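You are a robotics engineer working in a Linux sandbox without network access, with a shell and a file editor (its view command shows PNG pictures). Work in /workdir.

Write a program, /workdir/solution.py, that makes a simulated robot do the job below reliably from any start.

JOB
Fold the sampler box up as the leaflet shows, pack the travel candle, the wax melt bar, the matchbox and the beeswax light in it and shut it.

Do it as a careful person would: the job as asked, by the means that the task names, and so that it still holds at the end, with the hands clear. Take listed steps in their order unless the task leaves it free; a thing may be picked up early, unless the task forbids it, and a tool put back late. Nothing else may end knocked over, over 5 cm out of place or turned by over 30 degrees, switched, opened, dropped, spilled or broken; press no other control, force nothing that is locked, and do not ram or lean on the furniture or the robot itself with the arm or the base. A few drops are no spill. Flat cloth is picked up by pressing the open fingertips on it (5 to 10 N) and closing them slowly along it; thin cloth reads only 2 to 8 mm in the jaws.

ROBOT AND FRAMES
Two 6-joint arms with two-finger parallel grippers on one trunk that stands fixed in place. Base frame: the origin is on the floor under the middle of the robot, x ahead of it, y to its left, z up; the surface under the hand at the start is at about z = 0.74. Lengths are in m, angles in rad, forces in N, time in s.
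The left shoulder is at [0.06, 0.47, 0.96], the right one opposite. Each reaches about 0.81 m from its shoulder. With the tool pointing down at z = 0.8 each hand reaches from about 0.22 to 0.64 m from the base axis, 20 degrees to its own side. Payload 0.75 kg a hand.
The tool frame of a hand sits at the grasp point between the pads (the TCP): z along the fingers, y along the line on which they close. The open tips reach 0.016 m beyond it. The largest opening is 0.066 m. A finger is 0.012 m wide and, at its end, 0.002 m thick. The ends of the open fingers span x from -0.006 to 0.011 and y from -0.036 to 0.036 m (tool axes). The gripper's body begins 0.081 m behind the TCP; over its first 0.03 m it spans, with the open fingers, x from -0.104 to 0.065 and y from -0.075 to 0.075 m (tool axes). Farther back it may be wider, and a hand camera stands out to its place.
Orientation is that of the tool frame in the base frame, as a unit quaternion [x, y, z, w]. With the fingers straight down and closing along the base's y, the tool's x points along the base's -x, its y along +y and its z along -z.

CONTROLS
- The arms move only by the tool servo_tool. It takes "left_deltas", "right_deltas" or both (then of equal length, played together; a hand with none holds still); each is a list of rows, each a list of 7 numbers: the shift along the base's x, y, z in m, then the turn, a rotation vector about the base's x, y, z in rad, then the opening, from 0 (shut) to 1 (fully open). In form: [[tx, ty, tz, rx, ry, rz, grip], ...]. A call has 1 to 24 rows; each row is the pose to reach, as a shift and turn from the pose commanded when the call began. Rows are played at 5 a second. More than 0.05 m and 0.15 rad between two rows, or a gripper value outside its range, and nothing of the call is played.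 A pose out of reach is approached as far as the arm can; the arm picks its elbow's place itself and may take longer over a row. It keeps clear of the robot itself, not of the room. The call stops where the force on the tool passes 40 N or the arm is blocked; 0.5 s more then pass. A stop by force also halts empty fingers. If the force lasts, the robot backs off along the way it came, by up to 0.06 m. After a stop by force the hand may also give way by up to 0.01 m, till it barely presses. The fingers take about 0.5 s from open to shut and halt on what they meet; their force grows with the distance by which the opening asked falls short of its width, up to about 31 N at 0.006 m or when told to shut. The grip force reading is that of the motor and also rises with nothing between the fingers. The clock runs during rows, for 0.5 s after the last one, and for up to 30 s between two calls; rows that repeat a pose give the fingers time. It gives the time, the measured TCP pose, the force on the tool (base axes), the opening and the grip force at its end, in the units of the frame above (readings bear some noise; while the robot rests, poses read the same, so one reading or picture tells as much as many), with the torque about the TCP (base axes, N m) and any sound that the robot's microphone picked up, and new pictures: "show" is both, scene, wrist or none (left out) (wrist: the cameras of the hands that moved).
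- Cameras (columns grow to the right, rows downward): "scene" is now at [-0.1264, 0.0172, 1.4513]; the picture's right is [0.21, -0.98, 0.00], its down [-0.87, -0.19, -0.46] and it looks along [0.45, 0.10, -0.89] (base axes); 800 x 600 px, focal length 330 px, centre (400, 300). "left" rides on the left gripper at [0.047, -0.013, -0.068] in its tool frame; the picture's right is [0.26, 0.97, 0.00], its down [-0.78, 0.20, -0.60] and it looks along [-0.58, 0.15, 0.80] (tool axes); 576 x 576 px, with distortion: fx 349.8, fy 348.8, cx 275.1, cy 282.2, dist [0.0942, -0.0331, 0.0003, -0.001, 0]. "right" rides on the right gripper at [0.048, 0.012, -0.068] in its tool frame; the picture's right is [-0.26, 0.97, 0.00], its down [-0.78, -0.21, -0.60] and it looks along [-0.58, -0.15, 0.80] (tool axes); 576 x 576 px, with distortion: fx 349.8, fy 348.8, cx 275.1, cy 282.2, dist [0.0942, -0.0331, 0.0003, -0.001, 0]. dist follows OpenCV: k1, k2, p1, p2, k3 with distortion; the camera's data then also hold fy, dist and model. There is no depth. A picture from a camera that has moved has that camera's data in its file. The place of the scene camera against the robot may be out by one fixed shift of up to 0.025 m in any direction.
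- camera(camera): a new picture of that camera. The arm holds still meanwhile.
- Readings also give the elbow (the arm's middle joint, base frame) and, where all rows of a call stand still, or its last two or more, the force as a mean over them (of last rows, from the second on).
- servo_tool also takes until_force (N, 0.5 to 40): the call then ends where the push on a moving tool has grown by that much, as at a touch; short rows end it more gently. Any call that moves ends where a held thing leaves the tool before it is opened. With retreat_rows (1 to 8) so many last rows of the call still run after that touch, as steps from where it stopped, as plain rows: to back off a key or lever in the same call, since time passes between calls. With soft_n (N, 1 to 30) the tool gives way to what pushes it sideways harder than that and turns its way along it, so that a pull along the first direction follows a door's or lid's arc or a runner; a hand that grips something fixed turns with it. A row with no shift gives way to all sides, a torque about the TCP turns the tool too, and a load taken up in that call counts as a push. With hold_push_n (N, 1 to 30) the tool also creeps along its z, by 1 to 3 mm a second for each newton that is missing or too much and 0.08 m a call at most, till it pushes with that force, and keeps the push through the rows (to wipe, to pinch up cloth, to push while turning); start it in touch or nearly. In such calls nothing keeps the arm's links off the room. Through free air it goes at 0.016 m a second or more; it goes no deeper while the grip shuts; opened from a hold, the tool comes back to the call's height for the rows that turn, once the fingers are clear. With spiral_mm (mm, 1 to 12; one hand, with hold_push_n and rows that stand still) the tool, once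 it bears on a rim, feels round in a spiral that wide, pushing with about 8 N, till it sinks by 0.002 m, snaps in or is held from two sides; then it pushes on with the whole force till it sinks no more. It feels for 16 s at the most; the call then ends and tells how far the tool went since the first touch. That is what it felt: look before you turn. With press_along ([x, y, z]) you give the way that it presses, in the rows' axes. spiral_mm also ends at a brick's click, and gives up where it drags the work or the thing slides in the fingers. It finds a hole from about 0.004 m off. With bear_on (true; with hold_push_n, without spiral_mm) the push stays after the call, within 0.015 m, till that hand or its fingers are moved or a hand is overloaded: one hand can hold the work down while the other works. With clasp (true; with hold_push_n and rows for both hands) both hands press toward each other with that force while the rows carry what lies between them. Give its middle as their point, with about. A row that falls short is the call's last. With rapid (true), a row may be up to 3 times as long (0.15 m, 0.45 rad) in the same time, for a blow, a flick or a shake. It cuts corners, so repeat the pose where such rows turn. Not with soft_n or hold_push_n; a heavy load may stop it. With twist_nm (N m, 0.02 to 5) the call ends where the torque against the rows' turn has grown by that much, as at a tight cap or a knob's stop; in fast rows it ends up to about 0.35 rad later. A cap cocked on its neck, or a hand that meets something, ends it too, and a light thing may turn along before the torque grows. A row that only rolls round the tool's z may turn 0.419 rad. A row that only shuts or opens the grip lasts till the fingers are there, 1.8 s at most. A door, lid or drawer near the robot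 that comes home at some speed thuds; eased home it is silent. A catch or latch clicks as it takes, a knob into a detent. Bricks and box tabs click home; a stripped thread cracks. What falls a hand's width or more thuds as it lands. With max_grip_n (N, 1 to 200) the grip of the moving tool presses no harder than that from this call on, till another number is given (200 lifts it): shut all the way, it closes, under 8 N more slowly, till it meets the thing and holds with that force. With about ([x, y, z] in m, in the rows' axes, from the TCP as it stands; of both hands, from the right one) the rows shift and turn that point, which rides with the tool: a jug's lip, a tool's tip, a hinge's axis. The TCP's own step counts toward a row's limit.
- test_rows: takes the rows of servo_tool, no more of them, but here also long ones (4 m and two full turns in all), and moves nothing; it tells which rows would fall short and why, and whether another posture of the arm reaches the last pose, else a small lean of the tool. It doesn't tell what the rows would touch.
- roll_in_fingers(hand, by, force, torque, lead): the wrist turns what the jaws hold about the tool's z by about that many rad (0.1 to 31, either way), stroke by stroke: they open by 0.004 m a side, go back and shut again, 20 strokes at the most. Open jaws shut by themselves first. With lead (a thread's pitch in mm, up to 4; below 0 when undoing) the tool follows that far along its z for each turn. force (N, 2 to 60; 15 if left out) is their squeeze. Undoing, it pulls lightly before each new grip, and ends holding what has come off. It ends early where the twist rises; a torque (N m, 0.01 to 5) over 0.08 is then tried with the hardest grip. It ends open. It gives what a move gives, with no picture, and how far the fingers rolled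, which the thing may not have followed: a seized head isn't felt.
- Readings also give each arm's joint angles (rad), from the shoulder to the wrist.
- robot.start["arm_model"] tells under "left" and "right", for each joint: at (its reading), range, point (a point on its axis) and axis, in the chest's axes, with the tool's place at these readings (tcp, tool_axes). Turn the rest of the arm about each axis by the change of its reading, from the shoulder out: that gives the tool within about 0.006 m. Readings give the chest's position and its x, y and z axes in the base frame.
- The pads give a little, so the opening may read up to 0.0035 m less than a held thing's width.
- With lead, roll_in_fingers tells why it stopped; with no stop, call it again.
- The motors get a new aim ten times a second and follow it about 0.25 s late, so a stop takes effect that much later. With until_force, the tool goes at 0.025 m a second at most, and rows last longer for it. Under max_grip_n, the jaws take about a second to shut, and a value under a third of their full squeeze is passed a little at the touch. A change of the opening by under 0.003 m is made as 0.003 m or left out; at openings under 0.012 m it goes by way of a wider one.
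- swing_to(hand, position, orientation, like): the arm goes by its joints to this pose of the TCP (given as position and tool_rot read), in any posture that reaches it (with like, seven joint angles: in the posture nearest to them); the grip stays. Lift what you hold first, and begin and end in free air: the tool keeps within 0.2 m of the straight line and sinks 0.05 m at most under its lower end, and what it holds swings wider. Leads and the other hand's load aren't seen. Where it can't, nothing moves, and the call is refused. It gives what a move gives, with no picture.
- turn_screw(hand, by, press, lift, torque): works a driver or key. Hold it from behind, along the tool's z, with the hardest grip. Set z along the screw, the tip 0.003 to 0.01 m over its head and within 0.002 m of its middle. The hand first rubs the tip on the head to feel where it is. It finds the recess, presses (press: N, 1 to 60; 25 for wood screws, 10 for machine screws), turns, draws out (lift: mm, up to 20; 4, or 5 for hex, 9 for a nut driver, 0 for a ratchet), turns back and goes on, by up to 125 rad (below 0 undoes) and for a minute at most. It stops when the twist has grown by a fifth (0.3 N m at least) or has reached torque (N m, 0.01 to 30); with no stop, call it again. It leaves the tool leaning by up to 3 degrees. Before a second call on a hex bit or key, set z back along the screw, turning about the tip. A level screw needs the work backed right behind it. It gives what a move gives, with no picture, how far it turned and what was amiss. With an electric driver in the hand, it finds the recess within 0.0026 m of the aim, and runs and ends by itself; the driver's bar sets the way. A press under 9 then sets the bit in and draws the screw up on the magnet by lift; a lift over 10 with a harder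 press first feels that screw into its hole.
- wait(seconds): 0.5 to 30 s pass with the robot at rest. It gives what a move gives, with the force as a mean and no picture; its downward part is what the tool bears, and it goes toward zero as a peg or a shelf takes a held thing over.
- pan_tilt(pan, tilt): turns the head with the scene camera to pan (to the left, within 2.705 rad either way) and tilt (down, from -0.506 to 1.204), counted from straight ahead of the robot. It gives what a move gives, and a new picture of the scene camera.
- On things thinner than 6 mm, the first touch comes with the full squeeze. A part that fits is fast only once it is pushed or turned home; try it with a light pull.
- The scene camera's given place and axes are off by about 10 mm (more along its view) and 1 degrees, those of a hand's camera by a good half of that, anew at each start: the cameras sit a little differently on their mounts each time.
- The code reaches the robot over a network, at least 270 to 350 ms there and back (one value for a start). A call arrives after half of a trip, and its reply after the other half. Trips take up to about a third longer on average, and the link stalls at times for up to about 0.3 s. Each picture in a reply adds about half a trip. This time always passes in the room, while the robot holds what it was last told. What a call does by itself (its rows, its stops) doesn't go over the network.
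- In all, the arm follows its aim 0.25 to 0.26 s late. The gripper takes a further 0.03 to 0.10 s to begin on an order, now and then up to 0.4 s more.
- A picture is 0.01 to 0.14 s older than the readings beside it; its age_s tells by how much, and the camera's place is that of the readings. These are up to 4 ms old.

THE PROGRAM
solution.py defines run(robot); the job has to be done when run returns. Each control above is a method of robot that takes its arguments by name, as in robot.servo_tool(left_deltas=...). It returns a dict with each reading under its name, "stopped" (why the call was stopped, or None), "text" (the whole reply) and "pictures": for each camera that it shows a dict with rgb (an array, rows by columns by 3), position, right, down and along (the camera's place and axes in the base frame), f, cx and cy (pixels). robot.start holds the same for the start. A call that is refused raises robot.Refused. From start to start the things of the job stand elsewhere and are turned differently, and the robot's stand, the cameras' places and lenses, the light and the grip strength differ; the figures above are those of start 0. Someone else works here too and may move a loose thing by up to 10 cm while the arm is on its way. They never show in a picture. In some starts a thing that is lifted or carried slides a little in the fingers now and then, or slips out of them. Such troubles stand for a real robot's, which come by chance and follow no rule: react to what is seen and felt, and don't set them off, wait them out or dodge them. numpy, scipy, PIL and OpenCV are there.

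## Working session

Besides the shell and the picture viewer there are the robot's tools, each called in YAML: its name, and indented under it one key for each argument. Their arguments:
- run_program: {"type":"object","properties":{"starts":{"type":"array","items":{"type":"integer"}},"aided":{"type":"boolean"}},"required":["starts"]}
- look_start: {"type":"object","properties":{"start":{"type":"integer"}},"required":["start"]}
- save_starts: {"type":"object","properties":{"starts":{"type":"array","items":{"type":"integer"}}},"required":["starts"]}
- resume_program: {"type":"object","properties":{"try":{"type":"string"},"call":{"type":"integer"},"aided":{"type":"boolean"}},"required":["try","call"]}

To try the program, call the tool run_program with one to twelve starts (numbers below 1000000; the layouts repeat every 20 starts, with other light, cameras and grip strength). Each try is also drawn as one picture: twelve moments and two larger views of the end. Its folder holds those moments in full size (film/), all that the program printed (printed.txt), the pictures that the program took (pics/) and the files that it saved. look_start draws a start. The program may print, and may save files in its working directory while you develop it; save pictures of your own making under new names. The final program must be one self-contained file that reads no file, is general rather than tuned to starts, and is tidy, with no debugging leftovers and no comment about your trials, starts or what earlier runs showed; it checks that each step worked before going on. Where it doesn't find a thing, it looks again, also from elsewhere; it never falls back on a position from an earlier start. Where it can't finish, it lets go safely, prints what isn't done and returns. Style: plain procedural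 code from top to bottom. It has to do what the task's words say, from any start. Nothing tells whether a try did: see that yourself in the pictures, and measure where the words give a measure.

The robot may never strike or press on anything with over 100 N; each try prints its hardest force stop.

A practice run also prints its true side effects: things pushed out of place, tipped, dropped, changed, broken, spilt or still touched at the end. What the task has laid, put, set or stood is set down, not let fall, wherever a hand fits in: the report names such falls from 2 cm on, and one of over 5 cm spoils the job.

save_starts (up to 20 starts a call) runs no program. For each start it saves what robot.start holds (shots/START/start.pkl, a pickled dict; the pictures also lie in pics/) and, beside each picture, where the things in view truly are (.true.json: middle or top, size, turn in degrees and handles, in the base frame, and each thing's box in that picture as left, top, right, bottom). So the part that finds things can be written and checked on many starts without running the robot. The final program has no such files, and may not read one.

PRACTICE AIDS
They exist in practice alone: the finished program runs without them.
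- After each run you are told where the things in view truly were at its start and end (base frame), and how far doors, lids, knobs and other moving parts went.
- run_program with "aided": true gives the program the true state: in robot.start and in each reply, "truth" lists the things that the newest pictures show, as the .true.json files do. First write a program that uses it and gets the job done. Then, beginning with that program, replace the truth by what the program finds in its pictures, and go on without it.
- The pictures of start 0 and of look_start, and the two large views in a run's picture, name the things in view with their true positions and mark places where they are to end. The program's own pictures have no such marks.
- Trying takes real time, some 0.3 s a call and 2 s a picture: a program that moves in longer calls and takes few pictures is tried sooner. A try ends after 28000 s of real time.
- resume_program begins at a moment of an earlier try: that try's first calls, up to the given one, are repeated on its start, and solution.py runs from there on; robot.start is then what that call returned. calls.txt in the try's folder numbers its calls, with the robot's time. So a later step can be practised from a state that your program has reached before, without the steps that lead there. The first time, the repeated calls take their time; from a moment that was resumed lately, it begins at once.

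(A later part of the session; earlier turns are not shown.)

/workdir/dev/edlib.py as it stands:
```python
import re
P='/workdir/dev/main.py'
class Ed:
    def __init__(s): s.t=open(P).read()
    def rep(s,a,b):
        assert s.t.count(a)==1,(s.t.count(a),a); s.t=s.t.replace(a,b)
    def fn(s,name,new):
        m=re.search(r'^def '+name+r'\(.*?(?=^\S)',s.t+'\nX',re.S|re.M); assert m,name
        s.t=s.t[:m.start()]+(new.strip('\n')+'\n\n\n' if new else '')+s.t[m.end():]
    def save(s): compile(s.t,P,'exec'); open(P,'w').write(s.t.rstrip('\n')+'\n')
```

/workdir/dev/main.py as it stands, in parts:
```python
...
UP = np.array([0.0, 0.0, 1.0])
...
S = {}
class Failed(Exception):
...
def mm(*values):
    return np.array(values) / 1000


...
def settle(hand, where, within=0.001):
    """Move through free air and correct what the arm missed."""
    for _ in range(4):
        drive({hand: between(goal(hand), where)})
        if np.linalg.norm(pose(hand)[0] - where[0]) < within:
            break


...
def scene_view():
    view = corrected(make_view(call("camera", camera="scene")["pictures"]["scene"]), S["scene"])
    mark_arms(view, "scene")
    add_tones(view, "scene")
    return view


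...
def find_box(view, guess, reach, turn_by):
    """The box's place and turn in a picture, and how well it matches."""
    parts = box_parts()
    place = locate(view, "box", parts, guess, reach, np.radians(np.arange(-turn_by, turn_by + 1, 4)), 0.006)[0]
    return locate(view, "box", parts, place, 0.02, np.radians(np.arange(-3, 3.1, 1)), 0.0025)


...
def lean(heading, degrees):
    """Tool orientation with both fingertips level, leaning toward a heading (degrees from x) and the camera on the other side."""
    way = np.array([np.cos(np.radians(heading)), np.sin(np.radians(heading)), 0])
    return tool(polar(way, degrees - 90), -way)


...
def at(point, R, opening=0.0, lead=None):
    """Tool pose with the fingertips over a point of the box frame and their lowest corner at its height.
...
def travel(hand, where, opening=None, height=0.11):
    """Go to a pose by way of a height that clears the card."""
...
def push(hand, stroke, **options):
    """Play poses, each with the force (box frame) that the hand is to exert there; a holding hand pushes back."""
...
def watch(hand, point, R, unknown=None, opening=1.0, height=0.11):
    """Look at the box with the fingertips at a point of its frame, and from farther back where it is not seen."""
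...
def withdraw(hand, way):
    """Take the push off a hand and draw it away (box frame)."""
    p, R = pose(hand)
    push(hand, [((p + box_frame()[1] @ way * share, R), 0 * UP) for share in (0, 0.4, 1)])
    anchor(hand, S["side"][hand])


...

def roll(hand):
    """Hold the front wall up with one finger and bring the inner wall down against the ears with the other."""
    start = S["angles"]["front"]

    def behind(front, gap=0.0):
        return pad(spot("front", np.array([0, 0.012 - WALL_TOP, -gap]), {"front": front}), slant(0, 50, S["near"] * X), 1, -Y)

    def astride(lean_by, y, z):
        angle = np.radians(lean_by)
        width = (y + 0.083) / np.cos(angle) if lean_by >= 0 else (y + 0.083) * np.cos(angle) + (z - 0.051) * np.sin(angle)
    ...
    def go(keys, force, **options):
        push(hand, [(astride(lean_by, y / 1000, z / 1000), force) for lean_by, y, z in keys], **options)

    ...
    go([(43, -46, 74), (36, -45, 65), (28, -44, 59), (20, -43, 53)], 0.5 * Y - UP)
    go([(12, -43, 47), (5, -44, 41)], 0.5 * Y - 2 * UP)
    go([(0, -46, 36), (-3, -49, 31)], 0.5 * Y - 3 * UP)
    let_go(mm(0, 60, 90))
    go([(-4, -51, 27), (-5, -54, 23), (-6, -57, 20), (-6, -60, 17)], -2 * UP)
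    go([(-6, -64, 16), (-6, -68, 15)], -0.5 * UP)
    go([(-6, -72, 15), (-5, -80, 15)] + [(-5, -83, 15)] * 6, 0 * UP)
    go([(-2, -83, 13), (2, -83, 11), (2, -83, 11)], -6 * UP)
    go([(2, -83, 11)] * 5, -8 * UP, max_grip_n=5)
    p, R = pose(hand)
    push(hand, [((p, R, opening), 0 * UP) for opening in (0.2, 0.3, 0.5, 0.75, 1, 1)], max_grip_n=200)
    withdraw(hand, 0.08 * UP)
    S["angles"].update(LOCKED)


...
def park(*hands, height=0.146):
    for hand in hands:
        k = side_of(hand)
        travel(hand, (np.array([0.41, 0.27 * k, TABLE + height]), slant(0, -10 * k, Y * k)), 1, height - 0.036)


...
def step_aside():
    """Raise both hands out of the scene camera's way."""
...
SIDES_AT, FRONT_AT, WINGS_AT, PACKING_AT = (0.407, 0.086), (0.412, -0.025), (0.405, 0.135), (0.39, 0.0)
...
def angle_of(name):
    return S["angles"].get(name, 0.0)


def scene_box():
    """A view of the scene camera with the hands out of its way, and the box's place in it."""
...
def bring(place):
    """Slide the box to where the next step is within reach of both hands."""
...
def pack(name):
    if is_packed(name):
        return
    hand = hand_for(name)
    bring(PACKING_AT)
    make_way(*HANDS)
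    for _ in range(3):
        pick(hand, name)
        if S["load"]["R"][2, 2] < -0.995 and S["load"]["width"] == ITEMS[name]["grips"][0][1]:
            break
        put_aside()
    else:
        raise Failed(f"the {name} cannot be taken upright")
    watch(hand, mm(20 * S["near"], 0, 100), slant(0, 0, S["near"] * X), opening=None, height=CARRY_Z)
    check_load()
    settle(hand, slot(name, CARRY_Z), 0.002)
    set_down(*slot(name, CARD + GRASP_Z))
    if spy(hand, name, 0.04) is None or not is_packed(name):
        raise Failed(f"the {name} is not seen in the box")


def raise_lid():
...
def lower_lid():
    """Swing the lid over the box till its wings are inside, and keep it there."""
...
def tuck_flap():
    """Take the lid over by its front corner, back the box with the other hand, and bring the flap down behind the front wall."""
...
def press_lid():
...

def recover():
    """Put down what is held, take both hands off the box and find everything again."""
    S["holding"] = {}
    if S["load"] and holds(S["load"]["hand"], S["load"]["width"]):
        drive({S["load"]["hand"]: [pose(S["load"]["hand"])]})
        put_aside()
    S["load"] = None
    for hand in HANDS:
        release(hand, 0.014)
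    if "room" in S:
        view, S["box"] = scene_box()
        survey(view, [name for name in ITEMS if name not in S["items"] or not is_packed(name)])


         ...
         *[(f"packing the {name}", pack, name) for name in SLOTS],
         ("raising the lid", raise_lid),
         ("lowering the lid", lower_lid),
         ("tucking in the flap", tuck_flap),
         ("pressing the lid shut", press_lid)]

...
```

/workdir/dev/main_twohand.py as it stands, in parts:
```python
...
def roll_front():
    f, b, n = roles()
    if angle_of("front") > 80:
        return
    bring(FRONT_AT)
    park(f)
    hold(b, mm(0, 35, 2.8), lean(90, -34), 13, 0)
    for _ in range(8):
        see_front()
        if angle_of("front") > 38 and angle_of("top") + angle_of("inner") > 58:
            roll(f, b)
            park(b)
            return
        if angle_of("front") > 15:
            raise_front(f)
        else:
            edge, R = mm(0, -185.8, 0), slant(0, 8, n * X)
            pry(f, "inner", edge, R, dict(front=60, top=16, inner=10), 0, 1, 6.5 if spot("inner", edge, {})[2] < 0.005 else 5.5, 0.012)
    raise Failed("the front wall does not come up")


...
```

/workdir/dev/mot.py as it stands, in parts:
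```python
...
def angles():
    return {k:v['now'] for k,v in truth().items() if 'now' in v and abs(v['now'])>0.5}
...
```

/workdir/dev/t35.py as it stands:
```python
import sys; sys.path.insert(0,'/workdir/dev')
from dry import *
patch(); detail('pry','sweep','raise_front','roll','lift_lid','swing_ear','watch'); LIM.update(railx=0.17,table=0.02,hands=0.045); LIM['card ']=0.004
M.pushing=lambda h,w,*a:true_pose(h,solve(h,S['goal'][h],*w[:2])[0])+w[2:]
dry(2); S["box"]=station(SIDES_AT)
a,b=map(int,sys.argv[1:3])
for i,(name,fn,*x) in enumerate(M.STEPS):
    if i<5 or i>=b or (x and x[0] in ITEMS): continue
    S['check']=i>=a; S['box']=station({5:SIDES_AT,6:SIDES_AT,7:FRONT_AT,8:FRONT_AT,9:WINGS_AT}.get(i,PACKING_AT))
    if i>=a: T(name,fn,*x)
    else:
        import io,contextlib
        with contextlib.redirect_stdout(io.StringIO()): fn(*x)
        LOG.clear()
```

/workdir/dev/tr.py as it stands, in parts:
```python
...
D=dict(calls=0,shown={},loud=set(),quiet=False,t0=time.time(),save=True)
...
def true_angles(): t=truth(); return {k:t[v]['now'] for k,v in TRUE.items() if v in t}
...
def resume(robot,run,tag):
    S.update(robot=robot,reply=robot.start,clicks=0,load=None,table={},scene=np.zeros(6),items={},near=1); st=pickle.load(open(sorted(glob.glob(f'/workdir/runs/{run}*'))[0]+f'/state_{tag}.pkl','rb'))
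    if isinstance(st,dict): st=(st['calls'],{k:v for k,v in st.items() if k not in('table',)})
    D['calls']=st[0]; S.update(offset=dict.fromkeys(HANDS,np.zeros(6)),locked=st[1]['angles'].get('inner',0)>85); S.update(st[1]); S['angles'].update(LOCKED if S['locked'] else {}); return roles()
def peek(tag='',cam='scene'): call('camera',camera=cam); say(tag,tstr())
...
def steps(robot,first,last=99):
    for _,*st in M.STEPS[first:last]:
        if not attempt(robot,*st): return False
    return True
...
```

```bash
cd /workdir/dev; cp main_v5.py main.py; cat > ed2.py <<'EOF'
from edlib import *
e=Ed()
e.rep('''    go([(2, -83, 11)] * 5, -8 * UP, max_grip_n=5)
''','''    go([(2, -83, 11)] * 5, -8 * UP, max_grip_n=5)
    for s in (1, -1, 1):
        if not S["clicks"]:
            square_side(helper, s * S["near"])
''')
e.rep('''def roll(hand):
''','''def square_side(hand, s):
    """Push a side upright, so that its ear comes down and makes room for the rolled wall."""
    R = lean(90, -40)
    travel(hand, at(mm(110 * s, -5, 40), R), 0, 0.085)
    settle(hand, at(mm(100 * s, -5, 38), R, 0, -s * X), 0.002)
    push(hand, [(at(mm(x * s, -5, 38), R, 0, -s * X), -force * s * X) for x, force in ((94, 0), (90, 0), (87, 1), (87, 2), (87, 3), (87, 3), (87, 3))])
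    withdraw(hand, mm(25 * s, 0, 10))


def roll(hand, helper):
''')
e.rep("roll(f)\n","roll(f, b)\n")
e.rep('''    bring(PACKING_AT)
    for _ in range(3):
        park(f)
        watch(b, *view, unknown={"back": (0, 90), "lid": (0, 60)}, height=0.19)''','''    if angle_of("back") < 10:
        bring(PACKING_AT)
    for _ in range(3):
        park(f)
        watch(b, *view, unknown={"back": (0, 90), "lid": (0, 90 if angle_of("lid") > 30 else 60)}, height=0.19)''')
e.rep('''def recover():
''','''def shut_lid():
    raise_lid()
    lower_lid()
    tuck_flap()
    press_lid()


def guess_lid():
    """Tell roughly from the scene camera how far a lid that was let go has sprung back."""
    step_aside()
    view = scene_view()

    def match(angles):
        S["angles"].update(back=angles[0], lid=angles[1])
        return find_box(view, S["box"], 0.1, 12)[1]

    match(max(((0, 0), (35, 0), (52, 15), (52, 45), (70, 55), (88, 65), (90, 88)), key=match))


def recover():
''')
e.rep('''    if "room" in S:
        view, S["box"] = scene_box()''','''    if "back" in S["angles"]:
        guess_lid()
    if "room" in S:
        view, S["box"] = scene_box()''')
e.rep('''         ("raising the lid", raise_lid),
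         ("lowering the lid", lower_lid),
         ("tucking in the flap", tuck_flap),
         ("pressing the lid shut", press_lid)]''','''         ("shutting the lid", shut_lid)]''')
e.save()
EOF
python ed2.py; sed -n 1,200p dry.py; python t35.py 8 9
```

```text
"""dev only: clearances and dry runs of main.py"""
import main as M, pickle, json, sys
from main import *
from scipy.spatial import cKDTree
def _hull(A,B,n=14):
    A,B=np.array(A,float),np.array(B,float); out=[]
    for k in np.linspace(0,1,n):
        Q=A+(B-A)*k
        for a,b in zip(Q,np.roll(Q,-1,0)): out+=list(np.linspace(a,b,max(2,int(np.linalg.norm(b-a)/6)+1)))
    return np.array(out)
def _box(x0,x1,y0,y1,z0,z1):
    g=[np.linspace(a,b,int(abs(b-a)/7)+2) for a,b in((x0,x1),(y0,y1),(z0,z1))]
    P=np.stack(np.meshgrid(*g,indexing='ij'),-1); m=np.ones(P.shape[:3],bool); m[1:-1,1:-1,1:-1]=False; return P[m]
_rect=lambda x0,x1,y0,y1,z:[(x0,y0,z),(x1,y0,z),(x1,y1,z),(x0,y1,z)]
FINGER=np.vstack([_hull(_rect(-2,7.9,0,2.1,16),_rect(-29,28,4,24,-56),19),_hull(_rect(-29,28,4,24,-56),_rect(-22,22,3,23,-81),5)])
BODY={'rail':_box(-26,26,-76,76,-108,-81),'plate':_box(-44,-26,-30,30,-110,-92),'motor':_box(-48,14,-20,20,-146,-108),
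 'cam':np.vstack([_box(40,65,-24,24,-102,-76),_box(26,45,-18,18,-100,-90)]),
 'd405':np.vstack([_hull([(-72,-22,-122),(-72,22,-122),(-88,22,-148),(-88,-22,-148)],[(-112,-22,-100),(-112,22,-100),(-130,22,-128),(-130,-22,-128)],8),_box(-75,-48,-20,20,-146,-122)]),
 'wrist':_box(-28,28,-28,28,-200,-146)}
def cloud(hand,q,grip):
    p,R=true_pose(hand,q); pts=forward(hand,q)[2]; w=grip*OPENING*500
    parts={'finger':np.vstack([(FINGER+[0,w,0])*[1,s,1] for s in(1,-1)]),**BODY}
    out={k:p+v/1000@R.T for k,v in parts.items()}
    a=unit(pts[2]-pts[4]); u=unit(np.cross(a,UP)); v=np.cross(a,u)
    out['forearm']=np.array([pts[4]+a*t+0.033*(u*np.cos(k)+v*np.sin(k)) for t in np.arange(0,0.2,0.015) for k in np.arange(0,6.28,0.5)])
    return out
def panel_dist(P,angles):
    R,t=fold(angles); best=(9,None)
    for i,n in enumerate(NAMES):
        L=(P-t[i])@R[i]; o=cv2.convexHull(PANELS[n]['outline'].astype(np.float32))[:,0]; sd=unit(np.roll(o,-1,0)-o)
        d=-(sd[:,0]*(L[:,1:2]-o[:,1])-sd[:,1]*(L[:,:1]-o[:,0])).min(1); z=np.abs(L[:,2]-CARD/2)-CARD/2
        dist=np.where((d>0)|(z>0),np.hypot(np.maximum(d,0),np.maximum(z,0)),np.maximum(d,z)).min()
        if dist<best[0]: best=(dist,n)
    return best
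def gaps(qs,grips,angles):
    C={h:cloud(h,qs[h],grips[h]) for h in HANDS}; out={}
    lab={h:np.array([k for k,v in C[h].items() for _ in v]) for h in HANDS}; A,B=[np.vstack(list(C[h].values())) for h in HANDS]
    d,i=cKDTree(B).query(A,distance_upper_bound=0.06); k=d.argmin()
    out['hands']=(min(d[k],0.06),f"{lab['left'][k]}/{lab['right'][min(i[k],len(B)-1)]}")
    for h in HANDS:
        body=np.vstack([v for k,v in C[h].items() if k!='finger']); l=lab[h][len(C[h]['finger']):]; k=body[:,2].argmin()
        out['table '+h[0]]=(body[k,2]-TABLE,l[k]); low=body[body[:,2]<TABLE+0.26]
        if len(low): out['card '+h[0]]=panel_dist(low[::2],angles)
    return out

class Rb: pass
LOG=[]
def note(e):
    f=sys._getframe(2); names=[]
    while f and len(names)<6:
        if f.f_code.co_filename.endswith('main.py'): names.append((f.f_code.co_name,f.f_lineno))
        f=f.f_back
    w=names[0][0] if names else ''; names=[n for n in names if n[0] not in('travel','push','settle','shut_fingers')]; w+=f':{names[0][1]}' if names else ''
    LOG.append({k:(v[0],f'{v[1]} {w}'.strip()) for k,v in e.items()})
def fake_drive(paths,touch=False,**o):
    rows=schedule(paths); S['ncalls']+=(len(rows)+23)//24; S['nrows']+=len(rows)
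    for k,row in enumerate(rows):
        for h,st in row.items():
            S['command'][h],S['goal'][h],S['side'][h],S['grip'][h]=st
            q=S['goal'][h]; pts=forward(h,q)[2]; p,R=forward(h,q)[:2]
            lo,hi=S['arm'][h]['range'].T; g=np.minimum(q-lo,hi-q)
            note({'plimt '+h[0]:(g.min(),f'j{g.argmin()}'),'pitch '+h[0]:(abs(q[4]),''),'reach '+h[0]:(0.608-np.linalg.norm(pts[4]-pts[1]),''),'railx '+h[0]:(min((p+R@[0,y,-0.095])[0] for y in(-0.076,0.076)),'')})
        if S['check'] and (k%3==0 or k==len(rows)-1): note({a:(v[0],f'{v[1]} {k}/{len(rows)}') for a,v in gaps(S['goal'],S['grip'],S['angles']).items()})
def after(name,fn):
    old=getattr(M,name)
    def w(*a,**k): r=old(*a,**k); fn(*a,**k); return r
    setattr(M,name,w)
def patch():
    M.drive=fake_drive; M.joints=lambda h:S['goal'][h] if h in S['goal'] else np.array(S['reply'][h+'_joint angles'])[JOINTS]
    M.look=lambda *a,**k:True; M.pose=goal; M.call=lambda *a,**k:None; M.spy=lambda *a:0.0; M.holds=lambda *a:True
    after('pry',lambda h,name,edge,R,end,*a:S['angles'].update({k:min(0.45*v,M.angle_of(k)+18) if v>30 else 0.4*v for k,v in end.items()}))
    after('sweep',lambda h,name,edge,R,end,*a:S['angles'].update({name:0.6*end}))
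    after('swing_ear',lambda h,name,end:S['angles'].update({name:88}))
    after('raise_front',lambda h:S['angles'].update(front=52,top=50,inner=24))
    after('roll',lambda *h:S.update(clicks=2) or S['angles'].update(front=90,top=90,inner=90))
    after('withdraw',lambda h,way:S['angles'].update(back=89,lid=84,flap=92) if abs(way[1]+0.04)<1e-6 else None)
    after('lift_lid',lambda h,*a:S['angles'].update(back=22,lid=10))
def dry(start=2,box=None,check=True):
    r=Rb(); r.start=pickle.load(open(f'/workdir/shots/{start}/start.pkl','rb')); begin(r); t={}
    for cam in ('scene','left','right'): t.update({x['name']:x for x in json.load(open(f'/workdir/shots/{start}/pics/000_{cam}.true.json'))['things']})
    T=lambda n:np.r_[t[n]['centre'][:2],np.radians(t[n]['yaw'])]
    S.update(box=T('sampler box') if box is None else np.r_[box[:2],np.radians(box[2])],check=check,ncalls=0,nrows=0,items={n:T(n) for n in ITEMS if n in t},things=t); LOG.clear()
    S['near']=1 if np.cos(S['box'][2])<0 else -1
    S['room']=np.ones((341,341)); change=way_to(station(SIDES_AT))
    S["busy"] = M.clearance(footprint(box_parts(), [S["box"] + share * change for share in shares(change)] + [station(FRONT_AT)]))
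    step_aside(); LOG.clear()
    return roles()
LIM={'plimt':0.2,'railx':0.2,'hands':0.025,'table':0.03,'card ':0.012,'pitch':0.25,'reach':0.012}
def summary(tag='',always=True):
    worst={}
    for e in LOG:
        for k,v in e.items():
            if k not in worst or v[0]<worst[k][0]: worst[k]=v
    LOG.clear(); s=' '.join(f"{k}={v[0]*(57.3 if k[0]=='p' else 1000):.0f}({v[1]})" for k,v in sorted(worst.items()) if v[0]<LIM[k[:5]])
    if s or always: print(tag,'|',s)
def T(tag,fn,*a,always=True):
    import traceback
    try: fn(*a); summary(tag,always); return True
    except Failed as e: print(tag,'FAILED',e,[f'{t.name}:{t.lineno}' for t in traceback.extract_tb(e.__traceback__)][1:5]); LOG.clear()
def detail(*names):
    for name in names:
        def mk(name,old):
            def w(*a,**k):
                summary('   ..',False); r=old(*a,**k); summary(f'   {name} {a[0][0]} {a[1] if len(a)>1 and isinstance(a[1],(str,tuple)) else ""}',False); return r
            return w
        setattr(M,name,mk(name,getattr(M,name)))
def short(n): return n if isinstance(n,str) else n[0].replace('front ','f').replace('back ','b')+('+' if n[1]>0 else '-')
def synth(hand,where=None):
    for h in HANDS: S['reply'][h+'_width']=S['grip'][h]*OPENING
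    p,R=goal(hand); gp,gR=S['given'][hand]
    v=make_view(S['robot'].start['pictures'][hand]); v.update(p=p+R@gp,R=R@gR,tcp=p); mark_arms(v,hand); return v
def quality(v,angles,names,target=None):
    e=visible_edges(v,angles); prior=np.r_[0.01,0.01,0.04,0.01,0.01,0.004,[10.0]*len(names)]
    def f(x):
        R,t=fold({**angles,**{n:angles.get(n,0)+d for n,d in zip(names,x[6:])}})
        return (project(corrected(v,x),np.einsum('nij,nj->ni',R[e['panel']],e['flat'])+t[e['panel']])*e['normal']).sum(1)
    x=np.zeros(len(prior)); J=np.stack([(f(x+d)-f(x))/0.01 for d in np.diag(prior)*0.01],1); w=np.where(e['crease'],0.2,1)/4.0**2
    sd=np.sqrt(np.diag(np.linalg.inv(J.T@(J*w[:,None])+np.eye(len(x)))))*prior
    cut=[(np.isin(e['panel'],family([n]))&~e['crease']).sum() for n in names]
    return (~e['crease']).sum(),e['crease'].sum(),sd,cut
def qlook(hand,unknown=None,first=False):
    names=list(unknown or {}); c,k,sd,cut=quality(synth(hand),S['angles'],names)
    f=sys._getframe(1)
    while f.f_code.co_name in('watch','hold','w'): f=f.f_back
    s=f"{f.f_code.co_name}:{f.f_lineno} {hand[0]} cut={c} crease={k} yaw={sd[2]*57.3:.1f} xyz={(sd[3:6]*1000).round(1)} "+' '.join(f"{short(n)}@{M.angle_of(n):.0f}:{a:.1f}[{m}]" for n,a,m in zip(names,sd[6:],cut))
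    if s!=S.get('lastq'): print(s)
    S['lastq']=s; return True
   raise_front l  | table l=19(rail 1/2 settle:1102)
   roll l right | hands=14(rail/finger 6/12 travel:1118) plimt l=11(j1 push:1137) plimt r=10(j1 push:975)
   .. | hands=45(rail/finger 3/30 travel:1251)
rolling the front wall | 
```

```bash
cd /workdir/dev; sed -i 's/ \* s, -5, \(40\|38\))/ * s, 15, \1)/g' main.py; sed -n '/^def square_side/,/^def roll/p' main.py; python t35.py 8 9; cat > ../solution.py <<'EOF'
import sys; sys.path.insert(0,'/workdir/dev')
from tr import *
@guarded
def run(robot):
    f,b,n=resume(robot,'097_start12','262'); D.update(loud={'go','square_side'},chunk=4,force=34,camera='scene',quiet=True); M.TRIES=1
    print(steps(robot,8,9)); peek(); print(true_angles())
EOF
```

```text
def square_side(hand, s):
    """Push a side upright, so that its ear comes down and makes room for the rolled wall."""
    R = lean(90, -40)
    travel(hand, at(mm(110 * s, 15, 40), R), 0, 0.085)
    settle(hand, at(mm(100 * s, 15, 38), R, 0, -s * X), 0.002)
    push(hand, [(at(mm(x * s, 15, 38), R, 0, -s * X), -force * s * X) for x, force in ((94, 0), (90, 0), (87, 1), (87, 2), (87, 3), (87, 3), (87, 3))])
    withdraw(hand, mm(25 * s, 0, 10))


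def roll(hand, helper):
   raise_front l  | table l=19(rail 1/2 settle:1102)
   roll l right | hands=22(rail/cam 2/3 push:1137) plimt l=11(j1 push:1137)
rolling the front wall | 
```

resume_program:
  try: "097_start12"
  call: 262
  aided: true

```text
start 12: the program ran to its end; ended at 774 s after 92 calls; force stops 0; side effects: none; picture: runs/103_start12/film.png
truly, at the start (base frame, m): sampler box middle [0.407, 0.041, 0.741], turned -4.0 degrees; travel candle middle [0.35, -0.4, 0.75], turned -133.0 degrees; sampler box inside top [0.407, 0.042, 0.743], turned -4.0 degrees; wax melt bar middle [0.498, -0.362, 0.749], turned 61.0 degrees; matchbox middle [0.311, -0.269, 0.748], turned -139.0 degrees; beeswax light middle [0.536, 0.482, 0.749], turned 92.0 degrees; sampler box left side middle [0.296, 0.049, 0.741], turned to 0.0 degrees (shut 90.0, open 0.0); sampler box left back ear middle [0.304, 0.154, 0.741], turned to 0.0 degrees (shut 90.0, open 0.0); sampler box back wall middle [0.415, 0.147, 0.741], turned to -0.0 degrees (shut 90.0, open 0.0); sampler box left front ear middle [0.289, -0.059, 0.741], turned to -0.0 degrees (shut 90.0, open 0.0); sampler box front wall middle [0.399, -0.065, 0.741], turned to -0.0 degrees (shut 90.0, open 0.0); sampler box left lid wing middle [0.321, 0.258, 0.741], turned to 0.0 degrees (shut 90.0, open 0.0); sampler box lid middle [0.422, 0.247, 0.741], turned to 0.0 degrees (shut 90.0, open 0.0); sampler box right side middle [0.518, 0.033, 0.741], turned to 0.0 degrees (shut 90.0, open 0.0); sampler box right back ear middle [0.525, 0.138, 0.741], turned to 0.0 degrees (shut 90.0, open 0.0); sampler box wall top middle [0.397, -0.093, 0.741], turned to -0.0 degrees (shut 90.0, open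 0.0)
truly, at the end (base frame, m): sampler box middle [0.416, 0.007, 0.742], turned -2.0 degrees; travel candle middle [0.35, -0.4, 0.75], turned -133.0 degrees; sampler box inside top [0.416, 0.009, 0.743], turned -2.0 degrees; wax melt bar middle [0.498, -0.362, 0.749], turned 61.0 degrees; matchbox middle [0.434, -0.45, 0.748], turned -177.0 degrees; beeswax light middle [0.536, 0.482, 0.749], turned 92.0 degrees; sampler box left front ear middle [0.354, -0.072, 0.769], turned to 83.4 degrees (shut 90.0, open 0.0); sampler box inner wall middle [0.413, -0.083, 0.797], turned to 70.2 degrees (shut 90.0, open 0.0); sampler box left side middle [0.328, 0.01, 0.766], turned to 84.9 degrees (shut 90.0, open 0.0); sampler box wall top middle [0.412, -0.105, 0.784], turned to 34.0 degrees (shut 90.0, open 0.0); sampler box front wall middle [0.413, -0.09, 0.761], turned to 51.8 degrees (shut 90.0, open 0.0); sampler box lid flap middle [0.427, 0.311, 0.742], turned to 0.3 degrees (shut 90.0, open 0.0); sampler box lid middle [0.423, 0.214, 0.741], turned to 0.0 degrees (shut 90.0, open 0.0); sampler box left lid wing middle [0.323, 0.221, 0.742], turned to 0.3 degrees (shut 90.0, open 0.0); sampler box left back ear middle [0.357, 0.092, 0.768], turned to 80.1 degrees (shut 90.0, open 0.0); sampler box right lid wing middle [0.524, 0.214, 0.742], turned to 0.4 degrees (shut 90.0, open 0.0)
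truly, parts that move: sampler box left side turns from 90 (shut) to 0 (open) degrees: 0 at the start, 0 to 89.3 on the way, 84.9 at the end; sampler box left back ear turns from 90 (shut) to 0 (open) degrees: 0 at the start, 0 to 80.7 on the way, 80.1 at the end; sampler box back wall turns from 90 (shut) to 0 (open) degrees: -0 at the start, -1.5 to 0.3 on the way, -0 at the end; sampler box left front ear turns from 90 (shut) to 0 (open) degrees: -0 at the start, -0 to 92.7 on the way, 83.4 at the end; sampler box front wall turns from 90 (shut) to 0 (open) degrees: -0 at the start, -0.1 to 90.7 on the way, 51.8 at the end; sampler box left lid wing turns from 90 (shut) to 0 (open) degrees: 0 at the start, 0 to 0.3 on the way, 0.3 at the end; sampler box lid turns from 90 (shut) to 0 (open) degrees: 0 at the start, -0.5 to 0 on the way, 0 at the end; sampler box right side turns from 90 (shut) to 0 (open) degrees: 0 at the start, 0 to 91.9 on the way, 84 at the end
lock front: the front wall has sprung open
False
{'front': 51.8, 'top': 34.0, 'inner': 70.2, 'lid': 0.0, 'flap': 0.3, ('wing', 1): 0.4, ('side', -1): 84.9, ('front ear', -1): 83.4, ('back ear', -1): 80.1, ('wing', -1): 0.3}
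```

```bash
cd /workdir; cat runs/103_start12/trace.txt | cut -c1-220; ls runs/103_start12/pics | tail -30
```

```text
#262 == lock_front t=580 real=2
#275 look r 0.89 r=(-0 0 -0) d=(2 -1 -0) front=0/0 top=0/-0 inner=0/0 T:side+=84 fear+=87 bear+=87 side-=85 fear-=82 bear-=81 box=(411 19 0 0) 
#282 look r 0.87 r=(-0 0 0) d=(2 -2 1) front=1/-0 top=2/6 inner=4/0  
#292 look r 0.87 r=(-0 -0 0) d=(0 -1 1) front=28/28 top=0/9 inner=13/3 T:side-=83 box=(409 22 0 0) 
#299 look r 0.95 r=(-1 0 0) d=(-0 2 0) front=49/48 top=17/23 inner=55/51  
#304 go r tip=(-5 -63 47) miss=(2 -0 2) F=(-5 -7 3) w=44 T:front=88 top=32 inner=68 fear+=89 fear-=89
#306 go r tip=(-5 -63 42) miss=(2 0 6) F=(-5 -6 4) w=41 T:top=37 inner=79
#308 go r tip=(-5 -63 38) miss=(3 3 11) F=(-6 -9 8) w=36 T:front=91 inner=91 fear+=93 fear-=93
#311 go r tip=(-5 -68 29) miss=(1 6 14) F=(-2 -1 13) w=26 T:front=89 top=42 inner=110 side+=86 fear+=90 side-=86 fear-=90
#313 go r tip=(-4 -78 16) miss=(1 -1 1) F=(8 10 -3) w=20 T:top=45 inner=120 box=(410 17 1 0)
#315 go r tip=(-5 -83 16) miss=(0 1 1) F=(7 9 -2) w=9 T:top=57 inner=122 side+=88 side-=88
#317 go r tip=(-5 -84 17) miss=(0 1 1) F=(7 9 -3) w=8 
#319 go r tip=(-5 -84 15) miss=(4 4 14) F=(4 5 7) w=8 T:top=59 box=(410 16 5 0) tilt=3
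#321 go r tip=(-6 -85 7) miss=(3 5 9) F=(2 4 7) w=9 T:inner=119 box=(409 14 1 0) tilt=1
#323 go r tip=(-6 -85 7) miss=(3 4 9) F=(3 4 8) w=9 T:top=60 box=(409 14 1 0) tilt=1
#327 square_side l tip=(-87 10 41) miss=(-5 -3 -1) F=(-9 7 5) w=0 T: box=(418 8 0 -4)
#329 square_side l tip=(-84 12 41) miss=(-5 -3 -2) F=(-9 4 4) w=0 T: box=(421 7 0 -6)
#337 square_side l tip=(95 15 46) miss=(12 8 6) F=(20 5 2) w=0 T:side+=92 box=(412 8 0 -2)
#339 square_side l tip=(94 14 46) miss=(14 9 7) F=(20 6 5) w=0 
#344 square_side l tip=(-89 11 41) miss=(-6 -2 -1) F=(-9 7 4) w=0 T: box=(417 6 0 -4)
#346 square_side l tip=(-85 12 41) miss=(-5 -3 -2) F=(-9 6 5) w=0 T:side-=89
#353 look r 0.88 r=(1 0 2) d=(-4 12 -3) front=46/52 top=66/34 inner=40/70 T:side-=85 fear-=83  !fear-=91/83
#353 lock front: the front wall has sprung open
#354  
#354 saved z
361_scene.json
361_scene.png
363_scene.json
363_scene.png
365_scene.json
365_scene.png
367_scene.json
367_scene.png
369_scene.json
369_scene.png
371_scene.json
371_scene.png
373_scene.json
373_scene.png
377_scene.json
377_scene.png
379_scene.json
379_scene.png
387_scene.json
387_scene.png
389_scene.json
389_scene.png
394_scene.json
394_scene.png
396_scene.json
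396_scene.png
403_right.json
403_right.png
404_scene.json
404_scene.png
```

```bash
cd /workdir; ls runs/103_start12/ runs/103_start12/film; python - <<'EOF'
import cv2, numpy as np
ims=[cv2.imread(f'runs/103_start12/pics/{k}_scene.png') for k in (367,373,387,396)]
c=[cv2.resize(i[180:380,300:560],None,fx=3,fy=3,interpolation=cv2.INTER_CUBIC) for i in ims]
cv2.imwrite('pics/m.png',np.vstack([np.hstack(c[:2]),np.hstack(c[2:])]))
EOF
```

```text
runs/103_start12/:
calls.txt
film
film.png
fit0264l.jpg
fit0268l.jpg
fit0275r.jpg
fit0282r.jpg
fit0292r.jpg
fit0299r.jpg
fit0353r.jpg
log.pkl
pics
printed.txt
solution.py
state_262.pkl
state_264.pkl
state_268.pkl
state_275.pkl
state_282.pkl
state_292.pkl
state_299.pkl
state_353.pkl
state_z.pkl
trace.txt
views

runs/103_start12/film:
00_578s.png
01_644s.png
02_691s.png
03_695s.png
04_702s.png
05_706s.png
06_709s.png
07_713s.png
08_721s.png
09_735s.png
10_746s.png
11_774s.png
```

View /workdir/pics/m.png

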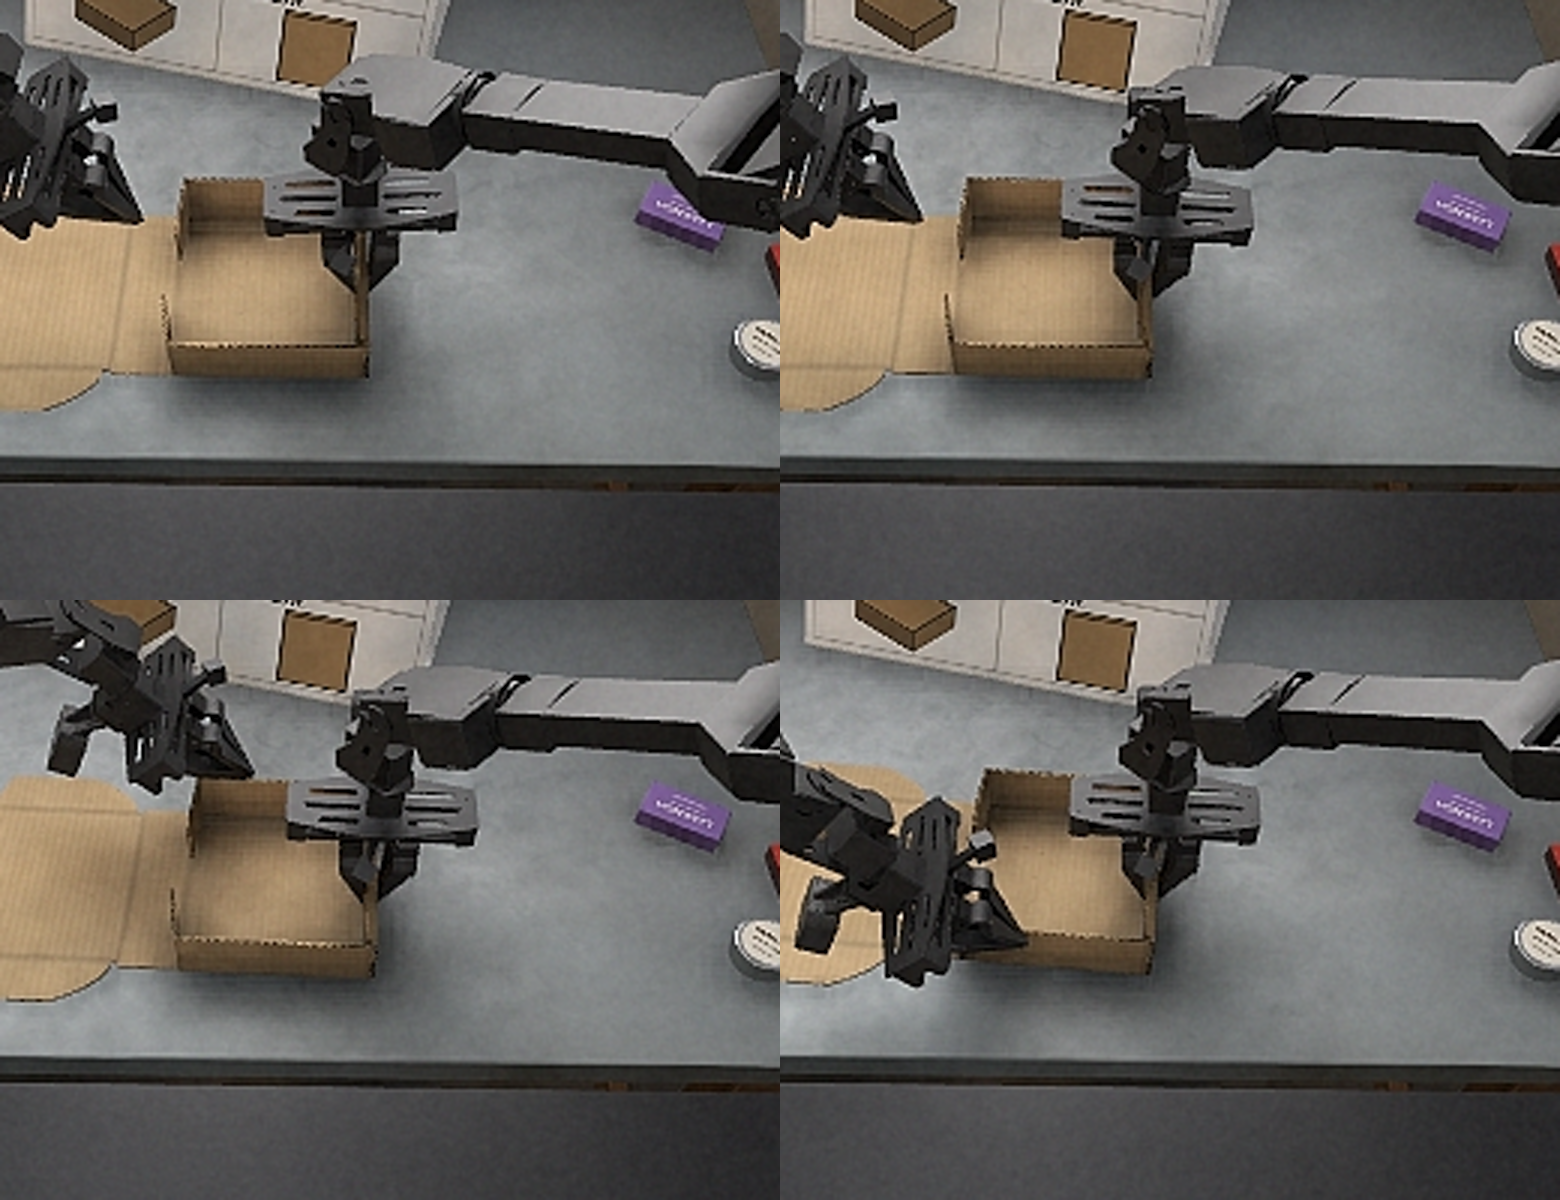

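```bash
cd /workdir/runs; for d in $(grep -l "heard" */trace.txt | xargs -n1 dirname); do if grep -q " go " $d/trace.txt; then echo "== $d"; grep -E " go |heard|raise_front|seat" $d/trace.txt | cut -c1-170 | tail -22; fi; done | tail -120
```

```text
== 097_start1
#307 raise_front r tip=(-5 -133 68) miss=(0 -2 -3) F=(-1 -2 -4) w=0 T:front=47 top=13
#309 raise_front r tip=(-7 -86 86) miss=(0 -2 -2) F=(-4 -5 2) w=0 T:front=81 top=16 inner=4 fear+=88 side-=83 fear-=88
#311 raise_front r tip=(-8 -56 76) miss=(3 -3 1) F=(-4 -10 4) w=0 T:front=91 top=40 inner=13 fear+=98 fear-=94
#313 raise_front r tip=(-8 -48 52) miss=(0 3 7) F=(-5 -6 6) w=0 T:top=82 side+=88 side-=88 fear-=96
#315 raise_front r tip=(-7 -55 34) miss=(-4 5 6) F=(-0 4 8) w=0 T:front=89 top=98 inner=38 side+=90 fear+=90 side-=90 fear-=90
#328 go r tip=(-4 -61 46) miss=(6 -4 -1) F=(-4 -9 3) w=44 T:top=67 inner=27 fear+=97 fear-=97
#330 go r tip=(-4 -62 40) miss=(5 -2 3) F=(-4 -10 5) w=40 T:top=75 inner=36 fear+=95 side-=88 fear-=95
#332 go r tip=(-5 -65 31) miss=(3 1 4) F=(-5 -7 4) w=35 T:top=96 side+=90 fear+=92 side-=90 fear-=92
#335 go r tip=(-5 -72 16) miss=(2 3 6) F=(3 4 9) w=27 T:top=98 inner=58
#337 go r tip=(-5 -74 15) miss=(1 5 8) F=(7 11 2) w=22 T:front=89 top=89 inner=74 fear+=90 fear-=90
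#339 go r tip=(-5 -81 15) miss=(-0 4 7) F=(7 10 1) w=10 T:top=69 inner=109 side+=88 side-=88
#341 go r tip=(-4 -82 15) miss=(5 5 18) F=(1 3 11) w=8 T:top=72 box=(402 22 3 1) tilt=2
#342 heard: click, click
#343 go r tip=(-5 -83 4) miss=(5 5 11) F=(2 4 15) w=9 T:top=82 inner=98
#345 go r tip=(-5 -83 4) miss=(5 5 11) F=(2 2 15) w=9 
== 097_start18
#288 raise_front l tip=(5 -133 67) miss=(-1 -1 -3) F=(1 -2 -5) w=0 T:front=48 top=13 inner=2
#290 raise_front l tip=(7 -86 86) miss=(-1 -1 -2) F=(5 -6 1) w=0 T:front=82 top=16 side+=81 fear+=88
#292 raise_front l tip=(6 -55 77) miss=(-5 -2 2) F=(5 -9 4) w=0 T:front=91 top=36 inner=12 fear+=95 fear-=101
#294 raise_front l tip=(6 -47 53) miss=(-2 3 7) F=(5 -6 5) w=0 T:front=88 top=81 side+=88 side-=88 fear-=94
#296 raise_front l tip=(6 -52 35) miss=(3 8 7) F=(-1 6 7) w=0 T:top=97 inner=31 side+=90 fear+=90 side-=90 fear-=90
#309 go l tip=(7 -61 48) miss=(-3 -5 1) F=(5 -9 2) w=44 T:front=91 top=64 inner=21 side+=85 fear+=98 fear-=98
#311 go l tip=(6 -63 44) miss=(-3 -3 7) F=(6 -10 7) w=39 T:inner=37
#313 go l tip=(6 -67 34) miss=(-2 -1 7) F=(5 -9 4) w=35 T:top=93 inner=31 side+=90 fear+=93 side-=90 fear-=93
#316 go l tip=(6 -73 16) miss=(-1 2 7) F=(-2 2 7) w=25 T:top=98 inner=56 fear+=91 fear-=91 box=(403 -25 0 179)
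#318 go l tip=(6 -77 14) miss=(-1 1 6) F=(-1 4 -2) w=21 T:front=89 top=87 inner=76 fear-=90
#320 go l tip=(5 -82 14) miss=(0 2 6) F=(-6 11 0) w=9 T:top=72 inner=108
#322 go l tip=(5 -83 13) miss=(-4 5 17) F=(-6 8 6) w=9 T: box=(404 -25 2 179) tilt=1
#323 heard: click, click
#324 go l tip=(5 -82 12) miss=(-5 7 19) F=(-1 4 17) w=9 T:top=81 inner=100 box=(404 -25 2 179) tilt=1
#326 go l tip=(5 -82 11) miss=(-5 6 18) F=(-1 2 17) w=9 T: box=(404 -25 2 179) tilt=1
== 097_start4
#309 raise_front l tip=(6 -133 71) miss=(-0 -2 0) F=(0 -2 -4) w=0 T:front=49 top=13
#311 raise_front l tip=(6 -85 88) miss=(-2 -2 0) F=(4 -5 2) w=0 T:front=80 top=16 inner=6
#313 raise_front l tip=(6 -55 78) miss=(-5 -2 4) F=(5 -7 5) w=0 T:front=91 top=35 inner=14 fear+=94 fear-=96
#315 raise_front l tip=(6 -48 52) miss=(-1 3 7) F=(6 -5 4) w=0 T:front=86 top=83 side+=88 fear+=92 side-=88 fear-=92
#317 raise_front l tip=(6 -52 37) miss=(4 8 9) F=(-1 6 7) w=0 T:top=86 inner=44 side+=90 fear+=89 side-=90 fear-=89
#329 go l tip=(5 -62 48) miss=(-5 -5 1) F=(4 -9 3) w=42 T:top=58 inner=28 fear+=98 fear-=99
#331 go l tip=(5 -63 44) miss=(-4 -2 7) F=(7 -10 6) w=39 T:inner=47 fear-=98
#333 go l tip=(5 -67 32) miss=(-2 -0 5) F=(6 -8 4) w=35 T:top=84 inner=45 side+=89 fear+=93 side-=89 fear-=93
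#336 go l tip=(5 -72 15) miss=(-1 3 5) F=(-1 3 6) w=27 T:top=98 inner=58 fear+=91 fear-=91
#338 go l tip=(4 -75 14) miss=(-2 3 7) F=(-7 9 -1) w=21 T:front=89 top=88 inner=74 fear+=90 fear-=90
#340 go l tip=(4 -82 15) miss=(-1 3 7) F=(-8 11 0) w=9 T:top=70 inner=110
#342 go l tip=(4 -82 15) miss=(-4 6 18) F=(-3 5 8) w=8 T: box=(402 -23 4 -180) tilt=2
#343 heard: click, click
#344 go l tip=(5 -85 4) miss=(-4 5 11) F=(-2 4 10) w=9 T:top=81 inner=99 box=(401 -20 2 -180) tilt=1
#346 go l tip=(5 -85 3) miss=(-4 5 10) F=(-3 5 10) w=9 T: box=(401 -20 2 -180) tilt=1
== 097_start7
#297 raise_front l tip=(5 -131 71) miss=(-1 -0 0) F=(0 -1 -4) w=0 T:front=49 top=12
#299 raise_front l tip=(9 -83 89) miss=(1 -0 1) F=(4 -4 3) w=0 T:front=81 top=15 inner=8 side+=82 fear+=88
#301 raise_front l tip=(7 -55 78) miss=(-4 -2 4) F=(4 -7 5) w=0 T:front=91 top=33 inner=17 fear+=94 fear-=98
#303 raise_front l tip=(7 -47 53) miss=(-0 4 8) F=(5 -4 6) w=0 T:front=89 top=77 side+=87 side-=87 fear-=95
#305 raise_front l tip=(7 -53 36) miss=(4 8 8) F=(-1 7 6) w=0 T:front=87 top=91 inner=42 side+=90 fear+=89 side-=90 fear-=89
#317 go l tip=(6 -62 48) miss=(-5 -5 1) F=(3 -9 2) w=42 T:top=56 inner=33 fear+=98 fear-=102
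#319 go l tip=(5 -62 45) miss=(-4 -2 8) F=(5 -9 8) w=39 T:inner=48 side+=84 fear-=99
#321 go l tip=(6 -66 31) miss=(-2 1 4) F=(4 -7 4) w=35 T:top=89 inner=42 side+=89 fear+=92 side-=89 fear-=92
#325 go l tip=(7 -74 11) miss=(0 1 1) F=(5 -3 8) w=27 T:top=97 inner=61 fear+=90 fear-=90 box=(400 -22 0 179)
#327 go l tip=(4 -77 12) miss=(-2 2 4) F=(-3 6 0) w=20 T:front=89 top=84 inner=82
#329 go l tip=(5 -83 11) miss=(-0 2 3) F=(-6 9 -0) w=9 T:top=74 inner=107
#331 go l tip=(5 -83 10) miss=(-3 5 14) F=(-3 4 8) w=8 T: box=(402 -21 4 179) tilt=2
#332 heard: click, click
#333 go l tip=(6 -85 2) miss=(-3 4 9) F=(-3 4 15) w=9 T:top=81 inner=99 box=(401 -18 1 179)
#335 go l tip=(6 -85 2) miss=(-3 4 9) F=(-2 4 17) w=9 
```

```bash
cd /workdir/runs; for d in 097_start18 097_start4 097_start7 097_start1 097_start9; do echo "== $d"; sed -n '/== lock_front/,/== fold_wings/p' $d/trace.txt | grep -E "front=|heard|lock" | cut -c1-170; grep -o "sampler box wall top turns[^;]*" $d/*.txt | head -1; done; ls 097_start4
```

```text
== 097_start18
== 097_start4
== 097_start7
== 097_start1
== 097_start9
calls.txt
film
film.png
fit0005l.jpg
fit0007l.jpg
fit0009l.jpg
fit0011l.jpg
fit0013l.jpg
fit0015l.jpg
fit0018r.jpg
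fit0020r.jpg
fit0022r.jpg
fit0024r.jpg
fit0026r.jpg
fit0028r.jpg
fit0059l.jpg
fit0061r.jpg
fit0067l.jpg
fit0075l.jpg
fit0077r.jpg
fit0081l.jpg
fit0091l.jpg
fit0095r.jpg
fit0102l.jpg
fit0112l.jpg
fit0120l.jpg
fit0127l.jpg
fit0133r.jpg
fit0140r.jpg
fit0151r.jpg
fit0158r.jpg
fit0165l.jpg
fit0174l.jpg
fit0180r.jpg
fit0183r.jpg
fit0190l.jpg
fit0200l.jpg
fit0209l.jpg
fit0220l.jpg
fit0225r.jpg
fit0233r.jpg
fit0236l.jpg
fit0243r.jpg
fit0256r.jpg
fit0269r.jpg
fit0274r.jpg
fit0278r.jpg
fit0285l.jpg
fit0295l.jpg
fit0305l.jpg
fit0321l.jpg
fit0353l.jpg
fit0360l.jpg
fit0371l.jpg
fit0375r.jpg
fit0379l.jpg
fit0389l.jpg
fit0398l.jpg
fit0405l.jpg
fit0412r.jpg
fit0422r.jpg
fit0430r.jpg
fit0432r.jpg
fit0442r.jpg
fit0452r.jpg
fit0463r.jpg
fit0469l.jpg
fit0477l.jpg
fit0490r.jpg
fit0501l.jpg
fit0511r.jpg
fit0522l.jpg
fit0535r.jpg
fit0543l.jpg
fit0553r.jpg
fit0561l.jpg
fit0571l.jpg
fit0578l.jpg
fit0581r.jpg
fit0584l.jpg
fit0591r.jpg
fit0607r.jpg
fit0610l.jpg
fit0650l.jpg
fit0652r.jpg
fit0654r.jpg
fit0656r.jpg
log.pkl
pics
printed.txt
solution.py
state_0.pkl
state_102.pkl
state_11.pkl
state_112.pkl
state_120.pkl
state_127.pkl
state_13.pkl
state_133.pkl
state_140.pkl
state_15.pkl
state_151.pkl
state_158.pkl
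state_165.pkl
state_174.pkl
state_178.pkl
state_18.pkl
state_180.pkl
state_183.pkl
state_190.pkl
state_20.pkl
state_200.pkl
state_209.pkl
state_22.pkl
state_220.pkl
state_223.pkl
state_225.pkl
state_233.pkl
state_236.pkl
state_24.pkl
state_243.pkl
state_256.pkl
state_26.pkl
state_269.pkl
state_272.pkl
state_274.pkl
state_278.pkl
state_28.pkl
state_285.pkl
state_295.pkl
state_305.pkl
state_31.pkl
state_321.pkl
state_353.pkl
state_358.pkl
state_360.pkl
state_371.pkl
state_375.pkl
state_379.pkl
state_389.pkl
state_398.pkl
state_405.pkl
state_412.pkl
state_422.pkl
state_43.pkl
state_430.pkl
state_432.pkl
state_442.pkl
state_452.pkl
state_463.pkl
state_467.pkl
state_469.pkl
state_477.pkl
state_490.pkl
state_5.pkl
state_501.pkl
state_511.pkl
state_519.pkl
state_522.pkl
state_535.pkl
state_540.pkl
state_543.pkl
state_553.pkl
state_558.pkl
state_561.pkl
state_57.pkl
state_571.pkl
state_576.pkl
state_578.pkl
state_581.pkl
state_584.pkl
state_59.pkl
state_591.pkl
state_607.pkl
state_61.pkl
state_610.pkl
state_648.pkl
state_650.pkl
state_652.pkl
state_654.pkl
state_656.pkl
state_67.pkl
state_7.pkl
state_75.pkl
state_77.pkl
state_81.pkl
state_9.pkl
state_91.pkl
state_95.pkl
state_z.pkl
trace.txt
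views
```

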